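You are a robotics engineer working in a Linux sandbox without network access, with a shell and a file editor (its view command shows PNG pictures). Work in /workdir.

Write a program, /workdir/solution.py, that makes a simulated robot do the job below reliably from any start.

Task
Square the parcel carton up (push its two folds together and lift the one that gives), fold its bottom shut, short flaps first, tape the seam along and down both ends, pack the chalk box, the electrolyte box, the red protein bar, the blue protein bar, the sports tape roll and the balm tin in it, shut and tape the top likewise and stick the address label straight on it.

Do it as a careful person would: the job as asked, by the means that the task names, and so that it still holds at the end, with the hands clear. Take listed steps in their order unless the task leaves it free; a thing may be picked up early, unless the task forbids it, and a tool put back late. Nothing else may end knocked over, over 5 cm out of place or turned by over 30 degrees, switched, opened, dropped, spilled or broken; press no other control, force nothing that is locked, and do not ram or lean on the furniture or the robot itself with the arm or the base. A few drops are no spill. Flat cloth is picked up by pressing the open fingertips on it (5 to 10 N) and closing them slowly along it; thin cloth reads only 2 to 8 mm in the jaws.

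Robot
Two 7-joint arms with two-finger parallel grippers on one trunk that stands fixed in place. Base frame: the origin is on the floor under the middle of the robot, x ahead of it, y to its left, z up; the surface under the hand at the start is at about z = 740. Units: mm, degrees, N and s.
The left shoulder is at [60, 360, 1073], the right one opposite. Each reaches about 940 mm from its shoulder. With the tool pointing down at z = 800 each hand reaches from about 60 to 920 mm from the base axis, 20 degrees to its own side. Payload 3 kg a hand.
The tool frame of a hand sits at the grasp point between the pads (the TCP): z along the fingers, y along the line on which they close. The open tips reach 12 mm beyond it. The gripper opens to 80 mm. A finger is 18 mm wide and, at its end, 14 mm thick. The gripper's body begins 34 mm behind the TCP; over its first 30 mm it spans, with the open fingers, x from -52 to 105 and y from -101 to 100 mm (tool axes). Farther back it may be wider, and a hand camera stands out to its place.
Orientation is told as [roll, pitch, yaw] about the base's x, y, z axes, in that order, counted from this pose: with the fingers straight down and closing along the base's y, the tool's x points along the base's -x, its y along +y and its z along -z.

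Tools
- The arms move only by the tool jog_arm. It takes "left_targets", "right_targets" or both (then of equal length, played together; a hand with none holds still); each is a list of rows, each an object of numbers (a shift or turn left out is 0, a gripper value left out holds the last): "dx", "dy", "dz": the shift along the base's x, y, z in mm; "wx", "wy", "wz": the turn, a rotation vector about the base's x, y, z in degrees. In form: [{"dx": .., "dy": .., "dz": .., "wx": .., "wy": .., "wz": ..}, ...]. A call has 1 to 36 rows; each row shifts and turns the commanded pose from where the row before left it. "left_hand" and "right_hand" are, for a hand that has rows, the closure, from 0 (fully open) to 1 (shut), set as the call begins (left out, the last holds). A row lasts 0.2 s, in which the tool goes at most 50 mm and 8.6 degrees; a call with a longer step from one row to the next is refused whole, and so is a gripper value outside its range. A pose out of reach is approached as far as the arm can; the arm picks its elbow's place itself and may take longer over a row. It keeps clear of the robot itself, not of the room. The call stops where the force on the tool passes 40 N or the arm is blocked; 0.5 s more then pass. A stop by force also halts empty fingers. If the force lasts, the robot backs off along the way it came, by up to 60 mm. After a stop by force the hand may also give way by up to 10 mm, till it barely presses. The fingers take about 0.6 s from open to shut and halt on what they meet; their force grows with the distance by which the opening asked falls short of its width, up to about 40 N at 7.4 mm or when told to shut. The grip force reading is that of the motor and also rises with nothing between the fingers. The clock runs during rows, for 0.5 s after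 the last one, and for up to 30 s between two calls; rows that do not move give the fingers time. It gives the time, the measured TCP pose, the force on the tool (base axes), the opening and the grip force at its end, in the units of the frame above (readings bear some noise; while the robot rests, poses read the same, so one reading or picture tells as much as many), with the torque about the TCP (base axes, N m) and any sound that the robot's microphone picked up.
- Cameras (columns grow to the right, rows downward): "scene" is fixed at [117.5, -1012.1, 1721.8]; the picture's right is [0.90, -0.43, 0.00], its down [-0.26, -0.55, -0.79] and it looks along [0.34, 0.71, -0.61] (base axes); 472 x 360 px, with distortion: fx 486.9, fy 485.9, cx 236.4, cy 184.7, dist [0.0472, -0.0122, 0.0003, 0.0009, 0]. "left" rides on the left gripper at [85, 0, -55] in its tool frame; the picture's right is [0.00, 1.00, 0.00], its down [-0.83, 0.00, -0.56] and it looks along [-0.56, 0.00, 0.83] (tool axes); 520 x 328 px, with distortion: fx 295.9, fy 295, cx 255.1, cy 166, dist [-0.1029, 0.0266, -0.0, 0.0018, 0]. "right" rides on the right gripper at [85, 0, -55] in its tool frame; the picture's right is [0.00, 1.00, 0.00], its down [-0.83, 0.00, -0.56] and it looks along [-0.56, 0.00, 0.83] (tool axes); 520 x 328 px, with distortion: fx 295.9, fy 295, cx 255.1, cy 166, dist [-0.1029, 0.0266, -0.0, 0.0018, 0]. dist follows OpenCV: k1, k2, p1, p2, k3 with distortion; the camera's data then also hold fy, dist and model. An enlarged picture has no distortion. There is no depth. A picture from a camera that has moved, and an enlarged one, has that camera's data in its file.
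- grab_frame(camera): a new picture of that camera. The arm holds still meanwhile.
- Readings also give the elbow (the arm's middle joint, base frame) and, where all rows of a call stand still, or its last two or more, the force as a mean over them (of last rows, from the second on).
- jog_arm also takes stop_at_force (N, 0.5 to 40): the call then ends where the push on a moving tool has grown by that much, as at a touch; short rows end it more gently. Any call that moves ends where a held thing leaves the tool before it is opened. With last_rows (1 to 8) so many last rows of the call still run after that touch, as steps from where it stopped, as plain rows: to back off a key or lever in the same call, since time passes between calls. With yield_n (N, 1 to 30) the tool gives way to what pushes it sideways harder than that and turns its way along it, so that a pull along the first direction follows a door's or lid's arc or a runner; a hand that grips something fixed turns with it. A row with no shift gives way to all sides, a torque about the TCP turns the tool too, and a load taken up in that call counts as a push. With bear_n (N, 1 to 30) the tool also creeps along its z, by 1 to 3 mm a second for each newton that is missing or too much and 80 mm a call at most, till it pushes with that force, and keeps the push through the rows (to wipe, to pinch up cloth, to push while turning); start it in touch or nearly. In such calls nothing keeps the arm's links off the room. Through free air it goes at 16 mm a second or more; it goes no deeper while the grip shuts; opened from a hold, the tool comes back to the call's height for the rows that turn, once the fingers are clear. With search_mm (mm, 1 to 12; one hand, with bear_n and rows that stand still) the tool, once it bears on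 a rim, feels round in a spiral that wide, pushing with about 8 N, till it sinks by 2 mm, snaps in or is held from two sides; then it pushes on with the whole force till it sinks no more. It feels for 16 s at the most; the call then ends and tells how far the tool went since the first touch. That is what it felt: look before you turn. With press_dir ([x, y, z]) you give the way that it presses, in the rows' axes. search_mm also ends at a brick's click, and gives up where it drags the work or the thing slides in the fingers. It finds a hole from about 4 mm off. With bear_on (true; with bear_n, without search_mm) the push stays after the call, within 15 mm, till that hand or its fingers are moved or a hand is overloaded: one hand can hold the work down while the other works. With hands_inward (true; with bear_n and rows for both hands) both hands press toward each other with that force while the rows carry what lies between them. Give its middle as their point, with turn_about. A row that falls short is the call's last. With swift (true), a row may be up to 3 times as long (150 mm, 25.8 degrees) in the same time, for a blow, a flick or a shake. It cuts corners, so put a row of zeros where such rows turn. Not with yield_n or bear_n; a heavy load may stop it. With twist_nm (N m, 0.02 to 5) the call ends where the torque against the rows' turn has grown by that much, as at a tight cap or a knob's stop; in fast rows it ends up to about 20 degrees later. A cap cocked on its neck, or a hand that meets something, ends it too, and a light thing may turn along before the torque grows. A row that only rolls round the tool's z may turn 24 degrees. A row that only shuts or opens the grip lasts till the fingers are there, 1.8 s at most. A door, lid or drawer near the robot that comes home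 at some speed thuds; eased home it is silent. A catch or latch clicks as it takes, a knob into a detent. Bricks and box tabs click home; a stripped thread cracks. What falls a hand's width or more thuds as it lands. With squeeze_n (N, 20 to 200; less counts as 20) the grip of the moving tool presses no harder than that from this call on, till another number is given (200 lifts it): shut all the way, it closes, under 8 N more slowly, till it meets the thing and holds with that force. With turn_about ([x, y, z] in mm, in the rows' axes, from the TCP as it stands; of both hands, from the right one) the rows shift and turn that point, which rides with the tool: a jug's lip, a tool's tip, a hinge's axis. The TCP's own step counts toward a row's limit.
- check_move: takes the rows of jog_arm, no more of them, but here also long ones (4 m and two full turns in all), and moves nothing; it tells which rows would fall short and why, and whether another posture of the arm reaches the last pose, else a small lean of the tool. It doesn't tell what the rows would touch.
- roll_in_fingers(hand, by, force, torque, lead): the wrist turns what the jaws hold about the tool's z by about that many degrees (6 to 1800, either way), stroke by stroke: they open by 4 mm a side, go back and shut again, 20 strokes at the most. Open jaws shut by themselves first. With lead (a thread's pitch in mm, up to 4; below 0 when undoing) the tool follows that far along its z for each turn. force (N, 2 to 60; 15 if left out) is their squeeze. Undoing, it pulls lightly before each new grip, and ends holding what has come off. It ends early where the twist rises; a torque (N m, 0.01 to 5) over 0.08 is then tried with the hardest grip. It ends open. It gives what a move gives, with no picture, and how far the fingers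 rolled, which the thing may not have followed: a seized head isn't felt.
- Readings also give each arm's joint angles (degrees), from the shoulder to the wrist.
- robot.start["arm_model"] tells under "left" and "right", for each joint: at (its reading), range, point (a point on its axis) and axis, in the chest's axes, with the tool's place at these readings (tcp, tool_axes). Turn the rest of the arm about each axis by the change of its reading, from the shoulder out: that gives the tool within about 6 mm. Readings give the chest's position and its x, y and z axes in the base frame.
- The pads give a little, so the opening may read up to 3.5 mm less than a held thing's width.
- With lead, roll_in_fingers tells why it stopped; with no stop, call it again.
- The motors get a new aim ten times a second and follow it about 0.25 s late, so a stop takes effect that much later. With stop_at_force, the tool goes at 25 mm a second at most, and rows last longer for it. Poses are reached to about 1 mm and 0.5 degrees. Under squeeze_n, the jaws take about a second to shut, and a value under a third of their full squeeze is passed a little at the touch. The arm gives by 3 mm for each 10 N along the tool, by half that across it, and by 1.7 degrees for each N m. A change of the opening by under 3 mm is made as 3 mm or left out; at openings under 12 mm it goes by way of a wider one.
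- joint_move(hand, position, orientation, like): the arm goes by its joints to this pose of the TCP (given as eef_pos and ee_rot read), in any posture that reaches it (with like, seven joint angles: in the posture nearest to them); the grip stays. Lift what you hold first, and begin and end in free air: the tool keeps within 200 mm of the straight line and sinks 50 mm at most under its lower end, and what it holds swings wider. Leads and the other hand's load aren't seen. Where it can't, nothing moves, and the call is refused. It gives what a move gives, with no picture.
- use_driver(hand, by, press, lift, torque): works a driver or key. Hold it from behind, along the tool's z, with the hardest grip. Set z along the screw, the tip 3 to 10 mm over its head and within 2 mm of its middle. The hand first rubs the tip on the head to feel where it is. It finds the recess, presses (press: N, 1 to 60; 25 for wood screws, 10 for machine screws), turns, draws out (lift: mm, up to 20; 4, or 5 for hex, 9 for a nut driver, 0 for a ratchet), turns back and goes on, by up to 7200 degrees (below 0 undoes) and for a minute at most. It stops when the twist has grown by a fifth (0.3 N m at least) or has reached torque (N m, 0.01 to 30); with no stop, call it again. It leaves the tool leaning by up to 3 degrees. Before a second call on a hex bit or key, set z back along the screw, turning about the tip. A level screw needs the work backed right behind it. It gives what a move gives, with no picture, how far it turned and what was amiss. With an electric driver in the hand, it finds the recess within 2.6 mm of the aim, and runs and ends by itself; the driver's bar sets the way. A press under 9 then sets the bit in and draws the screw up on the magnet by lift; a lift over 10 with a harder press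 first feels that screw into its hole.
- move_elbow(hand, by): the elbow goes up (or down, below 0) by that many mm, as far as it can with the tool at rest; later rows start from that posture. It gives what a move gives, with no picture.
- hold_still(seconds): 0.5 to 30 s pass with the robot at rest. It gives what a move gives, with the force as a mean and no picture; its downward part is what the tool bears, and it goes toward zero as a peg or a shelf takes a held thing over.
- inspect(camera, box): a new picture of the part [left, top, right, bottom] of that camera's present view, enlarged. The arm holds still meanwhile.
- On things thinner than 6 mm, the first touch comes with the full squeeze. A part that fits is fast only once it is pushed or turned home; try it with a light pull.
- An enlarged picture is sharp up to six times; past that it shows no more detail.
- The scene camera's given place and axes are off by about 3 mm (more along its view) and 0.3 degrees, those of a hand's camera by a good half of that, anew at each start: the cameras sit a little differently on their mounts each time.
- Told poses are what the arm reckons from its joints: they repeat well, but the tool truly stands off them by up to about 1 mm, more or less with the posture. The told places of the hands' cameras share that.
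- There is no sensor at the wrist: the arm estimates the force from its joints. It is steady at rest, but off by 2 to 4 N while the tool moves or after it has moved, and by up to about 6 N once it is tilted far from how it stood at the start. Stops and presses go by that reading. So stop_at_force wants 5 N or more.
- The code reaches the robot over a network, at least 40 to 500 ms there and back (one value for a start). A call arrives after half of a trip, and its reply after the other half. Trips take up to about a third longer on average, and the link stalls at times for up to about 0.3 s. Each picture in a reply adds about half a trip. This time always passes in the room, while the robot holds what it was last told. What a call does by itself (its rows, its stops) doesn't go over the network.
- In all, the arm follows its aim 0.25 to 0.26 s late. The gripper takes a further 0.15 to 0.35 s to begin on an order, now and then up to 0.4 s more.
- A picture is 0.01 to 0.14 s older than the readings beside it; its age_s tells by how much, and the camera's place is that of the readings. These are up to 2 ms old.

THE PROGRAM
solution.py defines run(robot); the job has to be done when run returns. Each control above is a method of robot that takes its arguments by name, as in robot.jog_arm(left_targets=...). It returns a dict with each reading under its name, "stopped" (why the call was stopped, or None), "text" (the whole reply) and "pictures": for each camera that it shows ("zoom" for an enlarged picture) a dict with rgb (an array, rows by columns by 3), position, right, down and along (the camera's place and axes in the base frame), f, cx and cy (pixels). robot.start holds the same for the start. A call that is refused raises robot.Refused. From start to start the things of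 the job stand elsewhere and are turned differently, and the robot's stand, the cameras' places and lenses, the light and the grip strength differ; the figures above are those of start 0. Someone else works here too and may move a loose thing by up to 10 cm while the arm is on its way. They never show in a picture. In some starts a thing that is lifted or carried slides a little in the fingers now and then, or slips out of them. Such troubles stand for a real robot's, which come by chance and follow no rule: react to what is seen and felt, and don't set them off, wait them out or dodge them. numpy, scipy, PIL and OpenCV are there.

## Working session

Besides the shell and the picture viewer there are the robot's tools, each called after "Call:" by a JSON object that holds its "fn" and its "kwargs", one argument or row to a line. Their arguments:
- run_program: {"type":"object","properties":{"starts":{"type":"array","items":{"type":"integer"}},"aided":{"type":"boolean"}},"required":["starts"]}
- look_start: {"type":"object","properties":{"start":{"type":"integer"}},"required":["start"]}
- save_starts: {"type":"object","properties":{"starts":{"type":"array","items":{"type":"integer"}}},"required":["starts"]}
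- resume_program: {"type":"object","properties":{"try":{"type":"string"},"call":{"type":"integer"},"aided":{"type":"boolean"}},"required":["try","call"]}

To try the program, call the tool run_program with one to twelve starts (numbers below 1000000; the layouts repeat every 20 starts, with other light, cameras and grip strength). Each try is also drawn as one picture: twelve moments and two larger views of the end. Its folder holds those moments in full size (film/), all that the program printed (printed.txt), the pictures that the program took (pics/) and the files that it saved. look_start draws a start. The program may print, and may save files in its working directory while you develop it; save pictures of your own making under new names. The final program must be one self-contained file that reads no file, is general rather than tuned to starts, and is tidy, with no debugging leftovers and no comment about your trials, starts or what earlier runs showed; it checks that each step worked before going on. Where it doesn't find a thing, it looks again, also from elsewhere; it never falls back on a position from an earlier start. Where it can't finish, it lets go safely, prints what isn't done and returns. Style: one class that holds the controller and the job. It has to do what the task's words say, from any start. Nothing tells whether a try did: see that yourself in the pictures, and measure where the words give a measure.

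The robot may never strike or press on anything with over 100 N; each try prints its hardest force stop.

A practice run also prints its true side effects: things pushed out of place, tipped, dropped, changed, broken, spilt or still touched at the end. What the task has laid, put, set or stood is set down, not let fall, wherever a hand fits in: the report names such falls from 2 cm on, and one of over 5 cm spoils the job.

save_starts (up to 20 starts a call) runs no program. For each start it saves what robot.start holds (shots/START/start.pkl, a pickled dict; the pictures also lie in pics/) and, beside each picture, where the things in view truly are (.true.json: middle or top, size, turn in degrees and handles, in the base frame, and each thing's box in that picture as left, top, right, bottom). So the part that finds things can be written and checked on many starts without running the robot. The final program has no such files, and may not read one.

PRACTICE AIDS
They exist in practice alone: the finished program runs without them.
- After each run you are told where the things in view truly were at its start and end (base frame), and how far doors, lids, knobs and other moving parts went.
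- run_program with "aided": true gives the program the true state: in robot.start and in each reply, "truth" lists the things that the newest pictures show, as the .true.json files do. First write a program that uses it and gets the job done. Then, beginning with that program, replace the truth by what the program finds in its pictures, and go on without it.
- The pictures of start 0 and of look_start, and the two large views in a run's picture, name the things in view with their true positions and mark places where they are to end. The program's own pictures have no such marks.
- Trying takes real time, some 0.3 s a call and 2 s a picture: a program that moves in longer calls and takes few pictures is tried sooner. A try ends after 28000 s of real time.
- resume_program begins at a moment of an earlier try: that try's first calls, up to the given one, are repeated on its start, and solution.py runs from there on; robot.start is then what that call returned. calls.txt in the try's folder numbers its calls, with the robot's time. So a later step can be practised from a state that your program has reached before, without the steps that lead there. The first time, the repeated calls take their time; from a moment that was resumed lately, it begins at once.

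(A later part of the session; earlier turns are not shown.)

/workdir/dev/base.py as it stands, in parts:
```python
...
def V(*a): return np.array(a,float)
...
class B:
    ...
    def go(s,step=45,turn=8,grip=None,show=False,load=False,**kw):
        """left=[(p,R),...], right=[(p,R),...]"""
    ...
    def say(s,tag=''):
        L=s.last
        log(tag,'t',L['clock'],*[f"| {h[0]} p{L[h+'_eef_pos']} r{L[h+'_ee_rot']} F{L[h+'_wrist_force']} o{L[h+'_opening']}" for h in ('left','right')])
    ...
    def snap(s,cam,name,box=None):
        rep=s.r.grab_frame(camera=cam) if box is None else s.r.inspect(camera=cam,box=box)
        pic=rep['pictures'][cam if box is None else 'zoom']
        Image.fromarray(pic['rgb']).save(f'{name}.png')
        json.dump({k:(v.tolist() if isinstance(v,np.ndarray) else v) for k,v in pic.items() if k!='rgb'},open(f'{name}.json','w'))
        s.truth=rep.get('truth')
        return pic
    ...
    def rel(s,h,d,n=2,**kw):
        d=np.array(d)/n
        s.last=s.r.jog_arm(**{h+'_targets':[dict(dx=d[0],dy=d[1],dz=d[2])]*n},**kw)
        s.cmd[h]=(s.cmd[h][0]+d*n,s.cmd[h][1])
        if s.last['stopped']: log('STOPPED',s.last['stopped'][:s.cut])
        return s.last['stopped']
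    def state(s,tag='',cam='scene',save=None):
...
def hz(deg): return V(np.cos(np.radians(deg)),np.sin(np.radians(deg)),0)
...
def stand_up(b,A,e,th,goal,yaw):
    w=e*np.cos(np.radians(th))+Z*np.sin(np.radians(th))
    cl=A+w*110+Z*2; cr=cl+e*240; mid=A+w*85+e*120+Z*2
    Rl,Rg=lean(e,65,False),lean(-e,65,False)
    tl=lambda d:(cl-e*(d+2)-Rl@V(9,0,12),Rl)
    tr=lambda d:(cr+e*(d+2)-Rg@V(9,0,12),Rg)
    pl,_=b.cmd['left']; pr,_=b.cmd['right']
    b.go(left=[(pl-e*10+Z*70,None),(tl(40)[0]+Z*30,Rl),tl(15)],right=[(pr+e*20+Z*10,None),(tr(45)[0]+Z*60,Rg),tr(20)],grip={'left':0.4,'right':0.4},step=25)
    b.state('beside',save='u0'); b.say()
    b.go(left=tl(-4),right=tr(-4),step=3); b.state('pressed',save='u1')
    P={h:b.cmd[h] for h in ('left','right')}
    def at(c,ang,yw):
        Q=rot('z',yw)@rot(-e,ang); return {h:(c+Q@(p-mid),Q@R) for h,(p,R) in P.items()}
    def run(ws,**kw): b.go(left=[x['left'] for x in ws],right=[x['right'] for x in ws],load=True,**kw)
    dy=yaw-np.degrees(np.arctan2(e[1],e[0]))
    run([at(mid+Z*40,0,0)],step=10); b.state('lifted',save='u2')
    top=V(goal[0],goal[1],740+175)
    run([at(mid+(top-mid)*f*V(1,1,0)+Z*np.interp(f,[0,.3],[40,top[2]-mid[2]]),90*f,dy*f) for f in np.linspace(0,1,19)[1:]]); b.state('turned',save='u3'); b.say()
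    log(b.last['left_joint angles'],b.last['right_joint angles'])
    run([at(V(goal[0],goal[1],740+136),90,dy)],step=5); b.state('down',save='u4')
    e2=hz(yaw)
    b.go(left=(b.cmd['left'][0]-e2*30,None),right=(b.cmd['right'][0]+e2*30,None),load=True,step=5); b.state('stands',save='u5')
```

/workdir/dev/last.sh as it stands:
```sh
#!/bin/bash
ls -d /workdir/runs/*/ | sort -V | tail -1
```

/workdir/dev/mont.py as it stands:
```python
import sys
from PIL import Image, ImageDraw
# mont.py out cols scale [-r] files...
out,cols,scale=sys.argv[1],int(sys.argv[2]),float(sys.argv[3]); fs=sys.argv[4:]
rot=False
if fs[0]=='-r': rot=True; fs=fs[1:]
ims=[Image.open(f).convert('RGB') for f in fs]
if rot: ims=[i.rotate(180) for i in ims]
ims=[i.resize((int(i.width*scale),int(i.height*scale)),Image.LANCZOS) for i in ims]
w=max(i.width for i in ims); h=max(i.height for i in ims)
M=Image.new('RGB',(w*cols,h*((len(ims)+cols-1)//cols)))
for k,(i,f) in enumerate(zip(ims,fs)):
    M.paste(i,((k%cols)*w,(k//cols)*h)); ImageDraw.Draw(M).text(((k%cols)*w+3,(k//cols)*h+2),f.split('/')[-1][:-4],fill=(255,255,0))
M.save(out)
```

```bash
cd /workdir
cat > dev/e1.py <<'EOF'
def run(robot):
    b=B(robot); e=hz(-90)
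    b.state('start'); b.snap('right','r0'); b.snap('left','l0')
    b.rel('left',e*13,n=3); b.rel('right',-e*12,n=3); b.state('near'); b.say()
    for k in range(9):
        b.go(left=(b.cmd['left'][0]+e*0.7,None),right=(b.cmd['right'][0]-e*1.4,None),load=True); b.state(f'k{k}'); 
    b.say(); b.snap('right','r1'); b.snap('left','l1'); b.snap('scene','s1',[250,80,370,200])
EOF
cat dev/base.py dev/e1.py > solution.py
```

```text
(no output)
```

Call:
{"fn": "resume_program", "kwargs": {
  "try": "021_start2",
  "call": 20,
  "aided": true
}}

```text
start 2: the program ran to its end; ended at 50 s after 27 calls; force stops 0; side effects: starter right is still touched; starter left is still touched; picture: runs/023_start2/film.png
truly, at the start (base frame, mm): parcel carton middle [638.0, 65.0, 742.0], turned -90.0 degrees; chalk box middle [781.0, 230.0, 757.0], turned -137.0 degrees; parcel carton inside top [593.0, 65.0, 828.0], turned -90.0 degrees; electrolyte box middle [664.0, 394.0, 753.0], turned -116.0 degrees; red protein bar middle [500.0, 233.0, 749.0], turned -135.0 degrees; blue protein bar middle [462.0, 345.0, 749.0], turned 85.0 degrees; sports tape roll middle [777.0, 352.0, 752.0], turned -139.0 degrees; balm tin middle [608.0, 276.0, 751.0], turned 174.0 degrees; address label middle [713.0, -465.0, 815.0], turned -90.0 degrees; red tape gun middle [637.0, -306.0, 769.0], turned 2.0 degrees; parcel carton back wall middle [638.0, -105.0, 752.0], turned to 178.0 degrees (shut 90.0, open 0.0); parcel carton back top flap middle [732.0, -105.0, 752.0], turned to 0.0 degrees (shut 90.0, open 0.0); parcel carton back bottom flap middle [544.0, -105.0, 752.0], turned to 0.0 degrees (shut 90.0, open 0.0); label feeder middle [739.0, -465.0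, 777.0], turned -90.0 degrees; parcel carton front top flap middle [732.0, 65.0, 742.0], turned to 0.0 degrees (shut 90.0, open 0.0); parcel carton front bottom flap middle [544.0, 65.0, 742.0], turned to 0.0 degrees (shut 90.0, open 0.0)
truly, at the end (base frame, mm): parcel carton middle [640.0, -2.0, 755.0], turned -90.0 degrees; chalk box middle [781.0, 231.0, 757.0], turned -138.0 degrees; red protein bar middle [500.0, 233.0, 749.0], turned -135.0 degrees; blue protein bar middle [462.0, 345.0, 749.0], turned 85.0 degrees; sports tape roll middle [777.0, 352.0, 752.0], turned -139.0 degrees; balm tin middle [608.0, 276.0, 751.0], turned 174.0 degrees; address label middle [713.0, -465.0, 815.0], turned -90.0 degrees; parcel carton right wall middle [640.0, -158.0, 846.0], turned to 59.5 degrees (shut 90.0, open 0.0); parcel carton left wall middle [639.0, 84.0, 822.0], turned to 59.5 degrees (shut 90.0, open 0.0); parcel carton right bottom flap middle [550.0, -158.0, 846.0], turned to 0.0 degrees (shut 90.0, open 0.0); parcel carton left top flap middle [729.0, 84.0, 822.0], turned to 0.0 degrees (shut 90.0, open 0.0); parcel carton right top flap middle [730.0, -158.0, 846.0], turned to 0.0 degrees (shut 90.0, open 0.0); parcel carton left bottom flap middle [549.0, 84.0, 822.0], turned to 0.0 degrees (shut 90.0, open 0.0); parcel carton back wall middle [640.0, -72.0, 913.0], turned to 120.5 degrees (shut 90.0, open 0.0); red tape gun middle [636.0, -309.0, 769.0], turned 1.0 degrees; parcel carton back bottom flap middle [546.0, -72.0, 913.0], turned to 0.0 degrees (shut 90.0, open 0.0)
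truly, parts that move: parcel carton back wall turns from 90 (shut) to 0 (open) degrees: 178 at the start, 46.4 to 178 on the way, 120.5 at the end; parcel carton back top flap turns from 90 (shut) to 0 (open) degrees: 0 at the start, 0 to 0 on the way, 0 at the end; parcel carton back bottom flap turns from 90 (shut) to 0 (open) degrees: 0 at the start, 0 to 0 on the way, 0 at the end; parcel carton front top flap turns from 90 (shut) to 0 (open) degrees: 0 at the start, 0 to 0.2 on the way, 0.2 at the end; parcel carton front bottom flap turns from 90 (shut) to 0 (open) degrees: 0 at the start, 0 to 0 on the way, -0 at the end; parcel carton left wall turns from 90 (shut) to 0 (open) degrees: 2 at the start, 2 to 133.6 on the way, 59.5 at the end; parcel carton left top flap turns from 90 (shut) to 0 (open) degrees: 0 at the start, 0 to 0 on the way, 0 at the end; parcel carton left bottom flap turns from 90 (shut) to 0 (open) degrees: 0 at the start, 0 to 0 on the way, 0 at the end
```

```bash
cd /workdir; D=$(dev/last.sh); cat $D/log.txt | cut -c1-300;  python3 dev/mont.py /tmp/m.png 3 1.0 $D/{r0,r1,s1,l0,l1}.png
```

```text
start c [640.0, 1.0, 742.0] -90.0 0 lw=67.2 rw=67.2 FL [-4, -2, 2] FR [-1, -2, -1]
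near c [640.0, 1.0, 742.0] -90.0 0 kw=113.6 lw=66.4 rw=66.4 FL [-3, 0, 2] FR [0, -4, 0]
 t 41.4 | l p[640.2, 97.2, 840.0] r[0.1, 65.0, 90.2] F[-3.3, -0.3, 1.7] o48.0 | r p[640.3, -185.6, 840.3] r[-0.1, 65.0, -90.0] F[-0.5, -3.5, -0.5] o48.2
k0 c [640.0, 1.0, 742.0] -90.0 0 kw=114.0 lw=66.0 rw=66.0 FL [-3, 0, 2] FR [0, -3, -1]
k1 c [640.0, 1.0, 742.0] -90.0 0 kw=114.0 lw=66.0 rw=66.0 FL [-3, 0, 2] FR [0, -3, -1]
k2 c [640.0, 1.0, 742.0] -90.0 0 kw=114.3 lw=65.7 rw=65.7 FL [-3, 0, 2] FR [0, -4, -2]
k3 c [640.0, 1.0, 744.0] -90.0 1 kw=114.9 lw=65.1 rw=65.1 FL [-3, 1, 2] FR [0, -5, -2]
k4 c [640.0, -1.0, 745.0] -90.0 2 kw=115.4 lw=64.6 rw=64.6 FL [-3, 1, 2] FR [0, -5, -2]
k5 c [640.0, -1.0, 748.0] -90.0 3 kw=116.5 lw=63.5 rw=63.5 FL [-3, 1, 2] FR [0, -5, -2]
k6 c [640.0, -2.0, 750.0] -90.0 4 kw=117.9 lw=62.2 rw=62.1 FL [-3, 1, 1] FR [0, -5, -2]
k7 c [640.0, -2.0, 752.0] -90.0 5 kw=118.5 lw=61.5 rw=61.5 FL [-3, 1, 2] FR [0, -5, -2]
k8 c [640.0, -2.0, 754.0] -90.0 6 kw=120.4 lw=59.6 rw=59.6 FL [-3, 0, 3] FR [0, -4, -2]
 t 49.7 | l p[640.5, 91.7, 840.5] r[0.1, 65.0, 90.2] F[-2.9, -0.1, 3.3] o48.0 | r p[639.4, -173.0, 840.4] r[0.0, 65.0, -89.9] F[-0.3, -4.4, -2.2] o48.2
```

View /tmp/m.png

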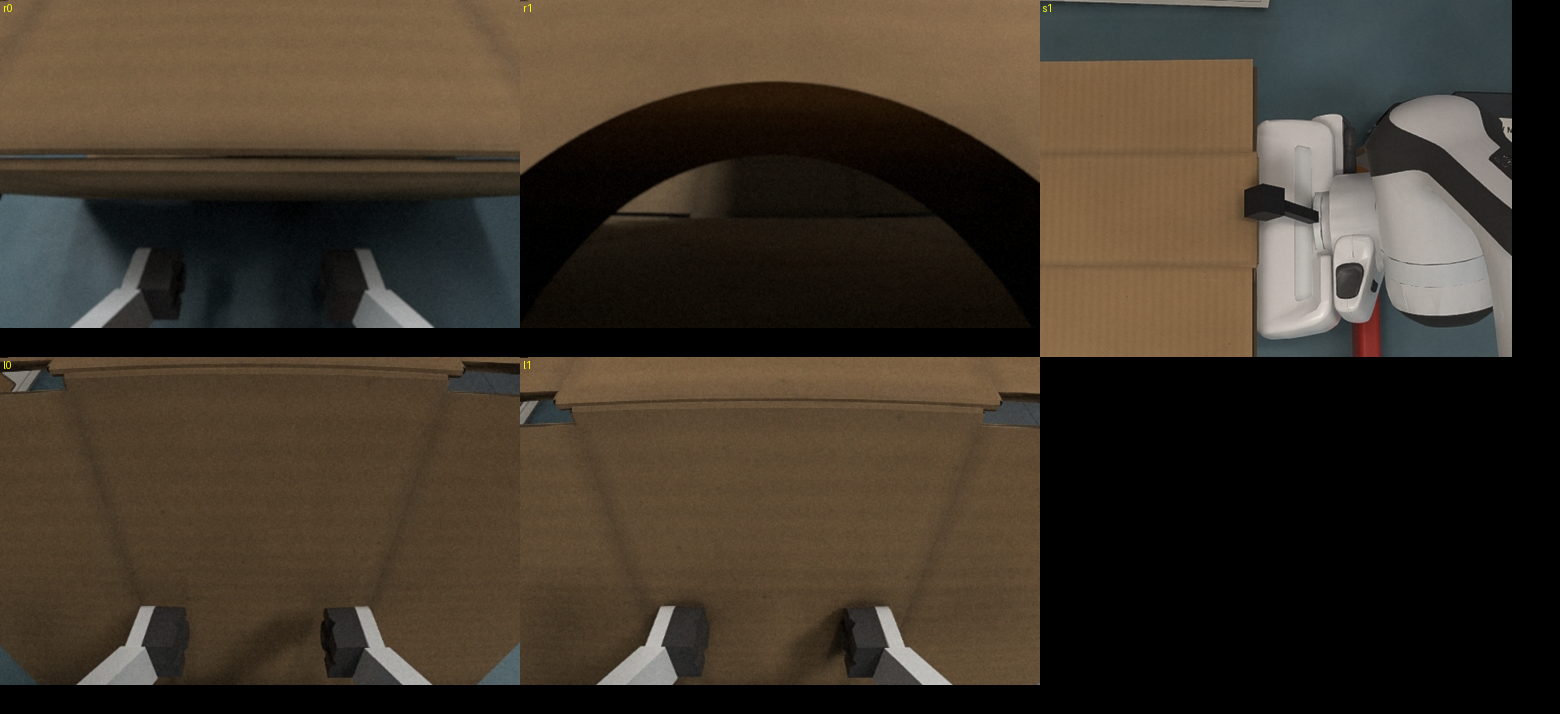

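```bash
cd /workdir
sed -i 's/cl=A+w\*110+Z\*2; cr=cl+e\*240;/cl=A+w*126+Z*2; cr=A+w*130+e*240+Z*2;/; s/lean(e,65,False),lean(-e,65,False)/lean(e,80,False),lean(-e,80,False)/; s/left=tl(-4),right=tr(-4)/left=tl(-3),right=tr(-3)/; s/(d+2)/(d+3.5)/g' dev/base.py
cat > dev/e1.py <<'EOF'
def run(robot):
    b=B(robot)
    T=b.state('start'); c=T['parcel carton']; e=hz(c['yaw']); A=V(*c['centre'][:2],740)-e*120
    stand_up(b,A,e,180-T['parcel carton back wall']['now'],(600,0),-90)
EOF
cat dev/base.py dev/e1.py > solution.py
```

```text
(no output)
```

Call:
{"fn": "resume_program", "kwargs": {
  "try": "021_start2",
  "call": 18,
  "aided": true
}}

```text
start 2: the program ran to its end; ended at 52 s after 13 calls; force stops 0; side effects: parcel gun is still touched; picture: runs/024_start2/film.png
truly, at the start (base frame, mm): parcel carton middle [638.0, 65.0, 742.0], turned -90.0 degrees; chalk box middle [781.0, 230.0, 757.0], turned -137.0 degrees; parcel carton inside top [593.0, 65.0, 828.0], turned -90.0 degrees; electrolyte box middle [664.0, 394.0, 753.0], turned -116.0 degrees; red protein bar middle [500.0, 233.0, 749.0], turned -135.0 degrees; blue protein bar middle [462.0, 345.0, 749.0], turned 85.0 degrees; sports tape roll middle [777.0, 352.0, 752.0], turned -139.0 degrees; balm tin middle [608.0, 276.0, 751.0], turned 174.0 degrees; address label middle [713.0, -465.0, 815.0], turned -90.0 degrees; red tape gun middle [637.0, -306.0, 769.0], turned 2.0 degrees; parcel carton back wall middle [638.0, -105.0, 752.0], turned to 178.0 degrees (shut 90.0, open 0.0); parcel carton back top flap middle [732.0, -105.0, 752.0], turned to 0.0 degrees (shut 90.0, open 0.0); parcel carton back bottom flap middle [544.0, -105.0, 752.0], turned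 to 0.0 degrees (shut 90.0, open 0.0); label feeder middle [739.0, -465.0, 777.0], turned -90.0 degrees; parcel carton front top flap middle [732.0, 65.0, 742.0], turned to 0.0 degrees (shut 90.0, open 0.0); parcel carton front bottom flap middle [544.0, 65.0, 742.0], turned to 0.0 degrees (shut 90.0, open 0.0)
truly, at the end (base frame, mm): parcel carton middle [518.0, 4.0, 876.0], turned -87.0 degrees; chalk box middle [781.0, 231.0, 757.0], turned -138.0 degrees; parcel carton inside top [605.0, 8.0, 921.0], turned -87.0 degrees; electrolyte box middle [664.0, 394.0, 753.0], turned -116.0 degrees; red protein bar middle [500.0, 233.0, 749.0], turned -135.0 degrees; blue protein bar middle [462.0, 345.0, 749.0], turned 85.0 degrees; sports tape roll middle [777.0, 352.0, 752.0], turned -139.0 degrees; balm tin middle [608.0, 276.0, 751.0], turned 174.0 degrees; parcel carton left wall middle [599.0, 111.0, 876.0], turned to 77.3 degrees (shut 90.0, open 0.0); parcel carton right wall middle [609.0, -132.0, 876.0], turned to 77.3 degrees (shut 90.0, open 0.0); parcel carton right bottom flap middle [609.0, -132.0, 966.0], turned to 0.0 degrees (shut 90.0, open 0.0); parcel carton left bottom flap middle [599.0, 111.0, 966.0], turned to 0.0 degrees (shut 90.0, open 0.0); parcel carton left top flap middle [599.0, 111.0, 787.0], turned to 0.0 degrees (shut 90.0, open 0.0); parcel carton right top flap middle [609.0, -132.0, 787.0], turned to 0.0 degrees (shut 90.0, open 0.0); parcel carton back wall middle [689.0, -25.0, 876.0], turned to 102.7 degrees (shut 90.0, open 0.0); parcel carton back bottom flap middle [689.0, -25.0, 970.0], turned to 0.0 degrees (shut 90.0, open 0.0)
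truly, parts that move: parcel carton back wall turns from 90 (shut) to 0 (open) degrees: 178 at the start, 46.4 to 178 on the way, 102.7 at the end; parcel carton back top flap turns from 90 (shut) to 0 (open) degrees: 0 at the start, 0 to 0 on the way, 0 at the end; parcel carton back bottom flap turns from 90 (shut) to 0 (open) degrees: 0 at the start, 0 to 0 on the way, 0 at the end; parcel carton front top flap turns from 90 (shut) to 0 (open) degrees: 0 at the start, 0 to 0.2 on the way, 0.2 at the end; parcel carton front bottom flap turns from 90 (shut) to 0 (open) degrees: 0 at the start, 0 to 0 on the way, -0 at the end; parcel carton left wall turns from 90 (shut) to 0 (open) degrees: 2 at the start, 2 to 133.6 on the way, 77.3 at the end; parcel carton left top flap turns from 90 (shut) to 0 (open) degrees: 0 at the start, 0 to 0 on the way, 0 at the end; parcel carton left bottom flap turns from 90 (shut) to 0 (open) degrees: 0 at the start, 0 to 0 on the way, 0 at the end
```

```bash
cd /workdir; D=$(dev/last.sh); cat $D/log.txt | cut -c1-300; python3 dev/mont.py /tmp/m.png 3 1.0 $D/u?.png
```

```text
start c [640.0, 1.0, 742.0] -90.0 0 kw=112.8 lw=67.2 FL [-3, -4, 1] FR [0, 2, 0]
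beside c [640.0, 1.0, 742.0] -90.0 0 lw=67.2 rw=67.2 FL [-2, -3, 2] FR [0, -1, 0]
 t 38.7 | l p[640.1, 103.5, 851.8] r[0.4, 79.8, 90.5] F[-1.6, -2.9, 2.5] o48.0 | r p[640.6, -205.5, 855.3] r[0.4, 80.2, -89.3] F[-0.4, -0.6, 0.2] o48.2
pressed c [641.0, 0.0, 742.0] -90.0 0 kw=114.0 lw=66.0 rw=66.0 FL [-6, 7, 7] FR [-2, -13, 0]
lifted c [639.0, -34.0, 771.0] -90.0 1 kw=95.9 lw=84.1 rw=84.1 FL [-2, 3, -1] FR [0, -6, -3]
turned c [528.0, 0.0, 875.0] -89.0 74 kw=100.7 lw=79.3 rw=79.3 FL [-2, 0, 2] FR [-2, -4, -2]
 t 47.5 | l p[635.2, 118.4, 917.9] r[88.9, 6.4, 170.0] F[-1.9, 0.2, 2.1] o48.0 | r p[635.0, -154.9, 917.1] r[-88.8, 5.7, -170.0] F[-1.8, -4.4, -2.5] o48.2
[9.7, 41.4, -7.8, 103.2, 87.4, 96.8, 118.9] [20.2, 44.1, -24.8, 103.3, 92.5, 107.4, 118.8]
down c [519.0, 3.0, 877.0] -87.0 90 kw=102.7 lw=77.3 rw=77.3 FL [-2, 2, 7] FR [-2, -5, 18]
stands c [518.0, 4.0, 876.0] -87.0 90 kw=102.7 lw=77.3 rw=77.3 FL [-2, -5, 1] FR [-1, 3, 15]
```

View /tmp/m.png

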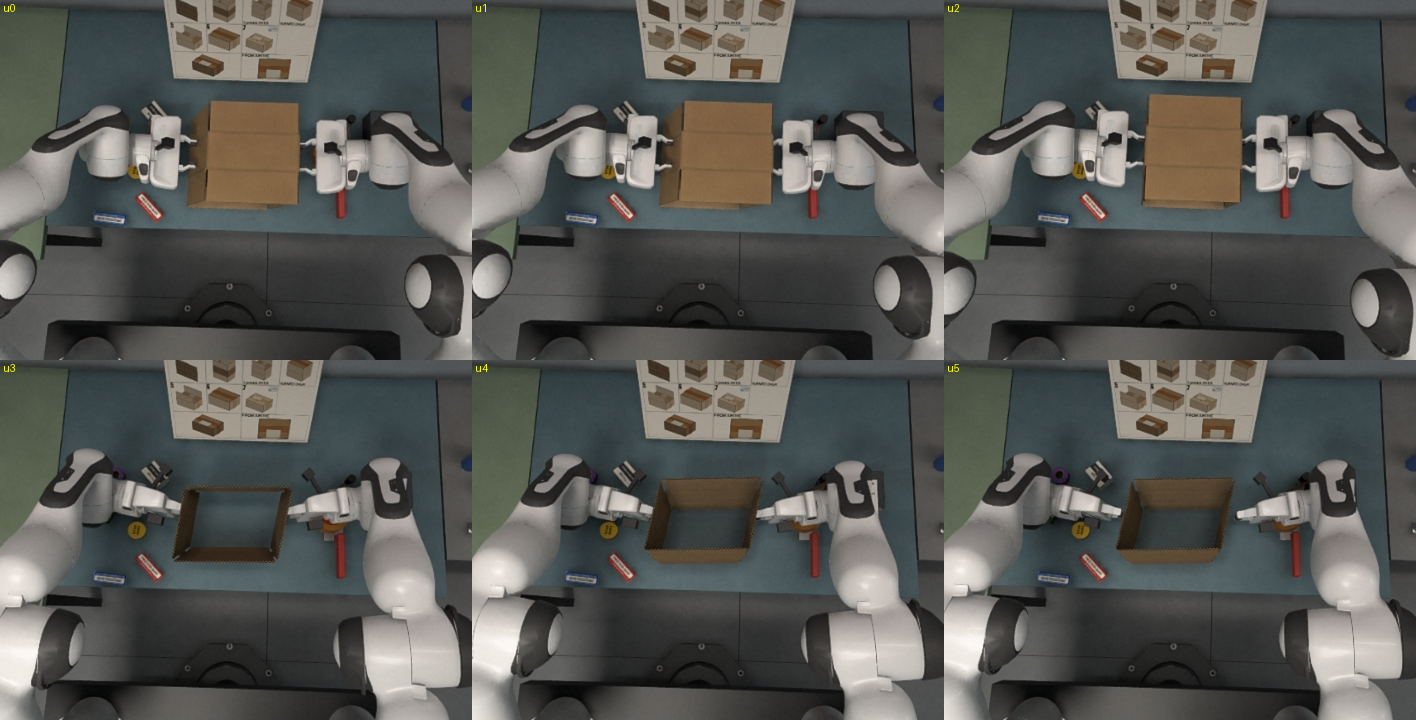

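```bash
cd /workdir; ls; ls dev runs | head -100
```

```text
dev
pics
runs
shots
solution.py
start0
dev:
base.py
e1.py
kin.py
last.sh
mont.py
ortho.py

runs:
002_start1
003_start4
004_start4
005_start19
006_start19
007_start19
008_start19
009_start19
010_start19
011_start19
012_start19
013_start19
014_start19
015_start19
016_start19
017_start19
018_start19
019_start19
020_start2
021_start2
022_start2
023_start2
024_start2
```

```bash
cd /workdir; cat dev/base.py; echo ------; cat dev/e1.py
```

```text
import numpy as np, cv2, json, os, time
from scipy.spatial.transform import Rotation as Rot
from PIL import Image
R0=np.diag([-1.,1.,-1.])
def rot(axis,deg):
    a=np.array({'x':[1,0,0],'y':[0,1,0],'z':[0,0,1]}[axis] if isinstance(axis,str) else axis,float)
    return Rot.from_rotvec(a/np.linalg.norm(a)*np.radians(deg)).as_matrix()
def rpy(r,p,y): return Rot.from_euler('xyz',[r,p,y],degrees=True).as_matrix()@R0
def to_rpy(R): return Rot.from_matrix(R@R0.T).as_euler('xyz',degrees=True)
def V(*a): return np.array(a,float)
def unit(v):
    v=np.array(v,float); return v/np.linalg.norm(v)
def frame(z,y):
    z=unit(z); y=np.array(y,float); y=unit(y-z*(y@z)); return np.column_stack([np.cross(y,z),y,z])
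CAM_P=V(85,0,-55); CAM_A=unit([-0.56,0,0.83])
def log(*a):
    print(*a,file=open('log.txt','a'))
class B:
    cut=400
    def __init__(s,robot):
        s.r=robot; s.last=robot.start; s.n=0; s.cmd={h:(s.pos(h),s.ori(h)) for h in ('left','right')}
    def pos(s,h): return np.array(s.last[h+'_eef_pos'],float)
    def ori(s,h): return rpy(*s.last[h+'_ee_rot'])
    def force(s,h): return np.array(s.last[h+'_wrist_force'],float)
    def rows(s,p,R,path):
        out=[]
        for q,Q in path:
            d=q-p; w=Rot.from_matrix(Q@R.T).as_rotvec(degrees=True)
            out.append(dict(dx=float(d[0]),dy=float(d[1]),dz=float(d[2]),wx=float(w[0]),wy=float(w[1]),wz=float(w[2])))
            p,R=q,Q
        return out
    def go(s,step=45,turn=8,grip=None,show=False,load=False,**kw):
        """left=[(p,R),...], right=[(p,R),...]"""
        ways={h:kw.pop(h) for h in ('left','right') if h in kw}
        ways={h:(w if isinstance(w,list) else [w]) for h,w in ways.items()}
        cur={h:s.cmd[h] if load else (s.pos(h),s.ori(h)) for h in ways}
        start=dict(cur); paths={h:[] for h in ways}
        for k in range(max(len(w) for w in ways.values())):
            n=1; seg={}
            for h,w in ways.items():
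                p,R=cur[h]; q,Q=w[min(k,len(w)-1)]
                q=p if q is None else np.array(q,float); Q=R if Q is None else Q
                rv=Rot.from_matrix(Q@R.T).as_rotvec()
                n=max(n,int(np.ceil(np.linalg.norm(q-p)/step)),int(np.ceil(np.degrees(np.linalg.norm(rv))/turn)))
                seg[h]=(p,R,q,rv); cur[h]=(q,Q)
            for h,(p,R,q,rv) in seg.items():
                paths[h]+=[(p+(q-p)*i/n,Rot.from_rotvec(rv*i/n).as_matrix()@R) for i in range(1,n+1)]
        rows={h:s.rows(*start[h],paths[h]) for h in ways}
        N=len(next(iter(rows.values())))
        for i in range(0,N,36):
            a={h+'_targets':rows[h][i:i+36] for h in ways}
            for h,g in (grip or {}).items(): a[h+'_hand']=g
            s.last=s.r.jog_arm(**a,**kw)
            if s.last['stopped']:
                log('STOPPED',s.last['stopped'][:s.cut]); break
        for h in ways: s.cmd[h]=(s.pos(h),s.ori(h)) if s.last['stopped'] else cur[h]
        if show: s.say()
        return s.last
    def say(s,tag=''):
        L=s.last
        log(tag,'t',L['clock'],*[f"| {h[0]} p{L[h+'_eef_pos']} r{L[h+'_ee_rot']} F{L[h+'_wrist_force']} o{L[h+'_opening']}" for h in ('left','right')])
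    def grip(s,h,g,n=4,**kw):
        s.last=s.r.jog_arm(**{h+'_targets':[{}]*n,h+'_hand':g},**kw); return s.last
    def snap(s,cam,name,box=None):
        rep=s.r.grab_frame(camera=cam) if box is None else s.r.inspect(camera=cam,box=box)
        pic=rep['pictures'][cam if box is None else 'zoom']
        Image.fromarray(pic['rgb']).save(f'{name}.png')
        json.dump({k:(v.tolist() if isinstance(v,np.ndarray) else v) for k,v in pic.items() if k!='rgb'},open(f'{name}.json','w'))
        s.truth=rep.get('truth')
        return pic
    def aim(s,h,target,along,dist,right=(0,1,0)):
        """tool pose so that the hand camera looks along `along` at target"""
        C=frame(along,right); Ct=frame(CAM_A,[0,1,0]); R=C@Ct.T
        return np.array(target)-unit(along)*dist-R@CAM_P,R
    def rel(s,h,d,n=2,**kw):
        d=np.array(d)/n
        s.last=s.r.jog_arm(**{h+'_targets':[dict(dx=d[0],dy=d[1],dz=d[2])]*n},**kw)
        s.cmd[h]=(s.cmd[h][0]+d*n,s.cmd[h][1])
        if s.last['stopped']: log('STOPPED',s.last['stopped'][:s.cut])
        return s.last['stopped']
    def state(s,tag='',cam='scene',save=None):
        rep=s.r.grab_frame(camera=cam)
        if save: Image.fromarray(rep['pictures'][cam]['rgb']).save(save+'.png')
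        s.T={t['name']:t for t in rep.get('truth',[])}
        if tag is None: return s.T
        c=s.T.get('parcel carton',{})
        ang={''.join(w[0] for w in n.split()[2:]) if not n.startswith('parcel carton b') else 'k'+''.join(w[0] for w in n.split()[3:]):t['now'] for n,t in s.T.items() if 'now' in t}
        f=lambda h: np.round(s.force(h),0).astype(int).tolist()
        tag=tag;log(tag,'c',c.get('centre'),c.get('yaw'),c.get('tilt'),' '.join(f'{k}={v:.1f}' for k,v in sorted(ang.items()) if abs(v)>0.25),'FL',f('left'),'FR',f('right'))
        return s.T
Z=V(0,0,1)
def lean(toward,deg,cam_out=True):
    """fingers down, leaning so that the tips point `toward` by deg; y_tool horizontal; camera on the far (cam_out) or near side"""
    t=unit(toward); z=-Z*np.cos(np.radians(deg))+t*np.sin(np.radians(deg))
    y=np.cross(Z,t)
    return frame(z,y if cam_out else -y)
def gun_tool(flip=False,tilt=0.0,u=-45.0):
    """rotation gun->tool (columns: tool axes in gun frame) and the roller's centre in the tool frame"""
    G=rot('y',-tilt)@rpy(0,0,180 if flip else 0)
    return G,G.T@(V(141.5,-50.5,0)-V(u,-17.5,0))
def gun_pose(roller,s,alpha,GT):
    """tool pose for roller centre, travel direction s, lean alpha"""
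    a=np.radians(alpha); u=-Z*np.cos(a)+s*np.sin(a); v=-s*np.cos(a)-Z*np.sin(a)
    R=np.column_stack([u,v,np.cross(u,v)])@GT[0]
    return roller-R@GT[1],R
def hz(deg): return V(np.cos(np.radians(deg)),np.sin(np.radians(deg)),0)
def square(b,A,e,k=0.6):
    def L(th,pre):
        lam=np.interp(th,[15,75],[0,48]); t=np.radians(th); l=np.radians(lam)
        sh=k*170*(1-np.cos(t)); z0=np.interp(th,[12,30],[1.2,4]); zc=z0+18*np.sin(l)
        s=sh+max(0,zc-5)/np.tan(t)-(12*np.sin(l)+9*np.cos(l))+pre
        return A+e*s+Z*(z0+12*np.cos(l)+9*np.sin(l)),lean(e,lam,False)
    def Rr(th,pre):
        t=np.radians(th); sh=k*170*(1-np.cos(t)); R=lean(-e,0,False)
        C=A+e*(sh+240+170*np.cos(t))+Z*(170*np.sin(t)+1.5)
        return C-R[:,0]*(9-pre)-R[:,2]*6,R
    pre=lambda th: np.interp(th,[2,6,12,25,45],[12,12,5,2.5,1.5])
    l0,r0=L(2,-6),Rr(2,-6)
    b.go(left=(l0[0]+Z*150,l0[1]),right=(r0[0]+Z*150,r0[1]),grip={'left':0.3,'right':0.6})
    b.go(left=(l0[0]+Z*15,l0[1]),right=(r0[0]+Z*15,r0[1]))
    b.go(left=l0,right=r0,step=3)
    b.go(left=L(2,12),right=Rr(2,12),step=3,load=True)
    xs=np.r_[3,4,5,6,8,10,12,np.linspace(15,75,20)]
    b.go(right=[Rr(x,pre(x)) for x in xs],left=[L(x,pre(x)) for x in xs],load=True); b.state('th75')
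    pl,Rl=b.cmd['left']; pr,Rg=b.cmd['right']
    tip=pr+Rg@V(9,0,6)
    def dia(tau):
        t=np.radians(tau); R=lean(-e,max(0,tau-20),False)
        return (pl+240*(e*(1-np.cos(t))+Z*np.sin(t)),Rl),(tip-R@V(9,0,6),R)
    for t0,t1 in ((0,56),(56,0)):
        w=[dia(x) for x in np.linspace(t0,t1,15)[1:]]
        b.go(left=[x[0] for x in w],right=[x[1] for x in w],load=True); b.state(f'tau{t1}')
    b.go(left=(pl-e*30,Rl),right=(pr+e*55,Rg),load=True,step=5); b.state('off')
def stand_up(b,A,e,th,goal,yaw):
    w=e*np.cos(np.radians(th))+Z*np.sin(np.radians(th))
    cl=A+w*126+Z*2; cr=A+w*130+e*240+Z*2; mid=A+w*85+e*120+Z*2
    Rl,Rg=lean(e,80,False),lean(-e,80,False)
    tl=lambda d:(cl-e*(d+3.5)-Rl@V(9,0,12),Rl)
    tr=lambda d:(cr+e*(d+3.5)-Rg@V(9,0,12),Rg)
    pl,_=b.cmd['left']; pr,_=b.cmd['right']
    b.go(left=[(pl-e*10+Z*70,None),(tl(40)[0]+Z*30,Rl),tl(15)],right=[(pr+e*20+Z*10,None),(tr(45)[0]+Z*60,Rg),tr(20)],grip={'left':0.4,'right':0.4},step=25)
    b.state('beside',save='u0'); b.say()
    b.go(left=tl(-3),right=tr(-3),step=3); b.state('pressed',save='u1')
    P={h:b.cmd[h] for h in ('left','right')}
    def at(c,ang,yw):
        Q=rot('z',yw)@rot(-e,ang); return {h:(c+Q@(p-mid),Q@R) for h,(p,R) in P.items()}
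    def run(ws,**kw): b.go(left=[x['left'] for x in ws],right=[x['right'] for x in ws],load=True,**kw)
    dy=yaw-np.degrees(np.arctan2(e[1],e[0]))
    run([at(mid+Z*40,0,0)],step=10); b.state('lifted',save='u2')
    top=V(goal[0],goal[1],740+175)
    run([at(mid+(top-mid)*f*V(1,1,0)+Z*np.interp(f,[0,.3],[40,top[2]-mid[2]]),90*f,dy*f) for f in np.linspace(0,1,19)[1:]]); b.state('turned',save='u3'); b.say()
    log(b.last['left_joint angles'],b.last['right_joint angles'])
    run([at(V(goal[0],goal[1],740+136),90,dy)],step=5); b.state('down',save='u4')
    e2=hz(yaw)
    b.go(left=(b.cmd['left'][0]-e2*30,None),right=(b.cmd['right'][0]+e2*30,None),load=True,step=5); b.state('stands',save='u5')
------
def run(robot):
    b=B(robot)
    T=b.state('start'); c=T['parcel carton']; e=hz(c['yaw']); A=V(*c['centre'][:2],740)-e*120
    stand_up(b,A,e,180-T['parcel carton back wall']['now'],(600,0),-90)
```

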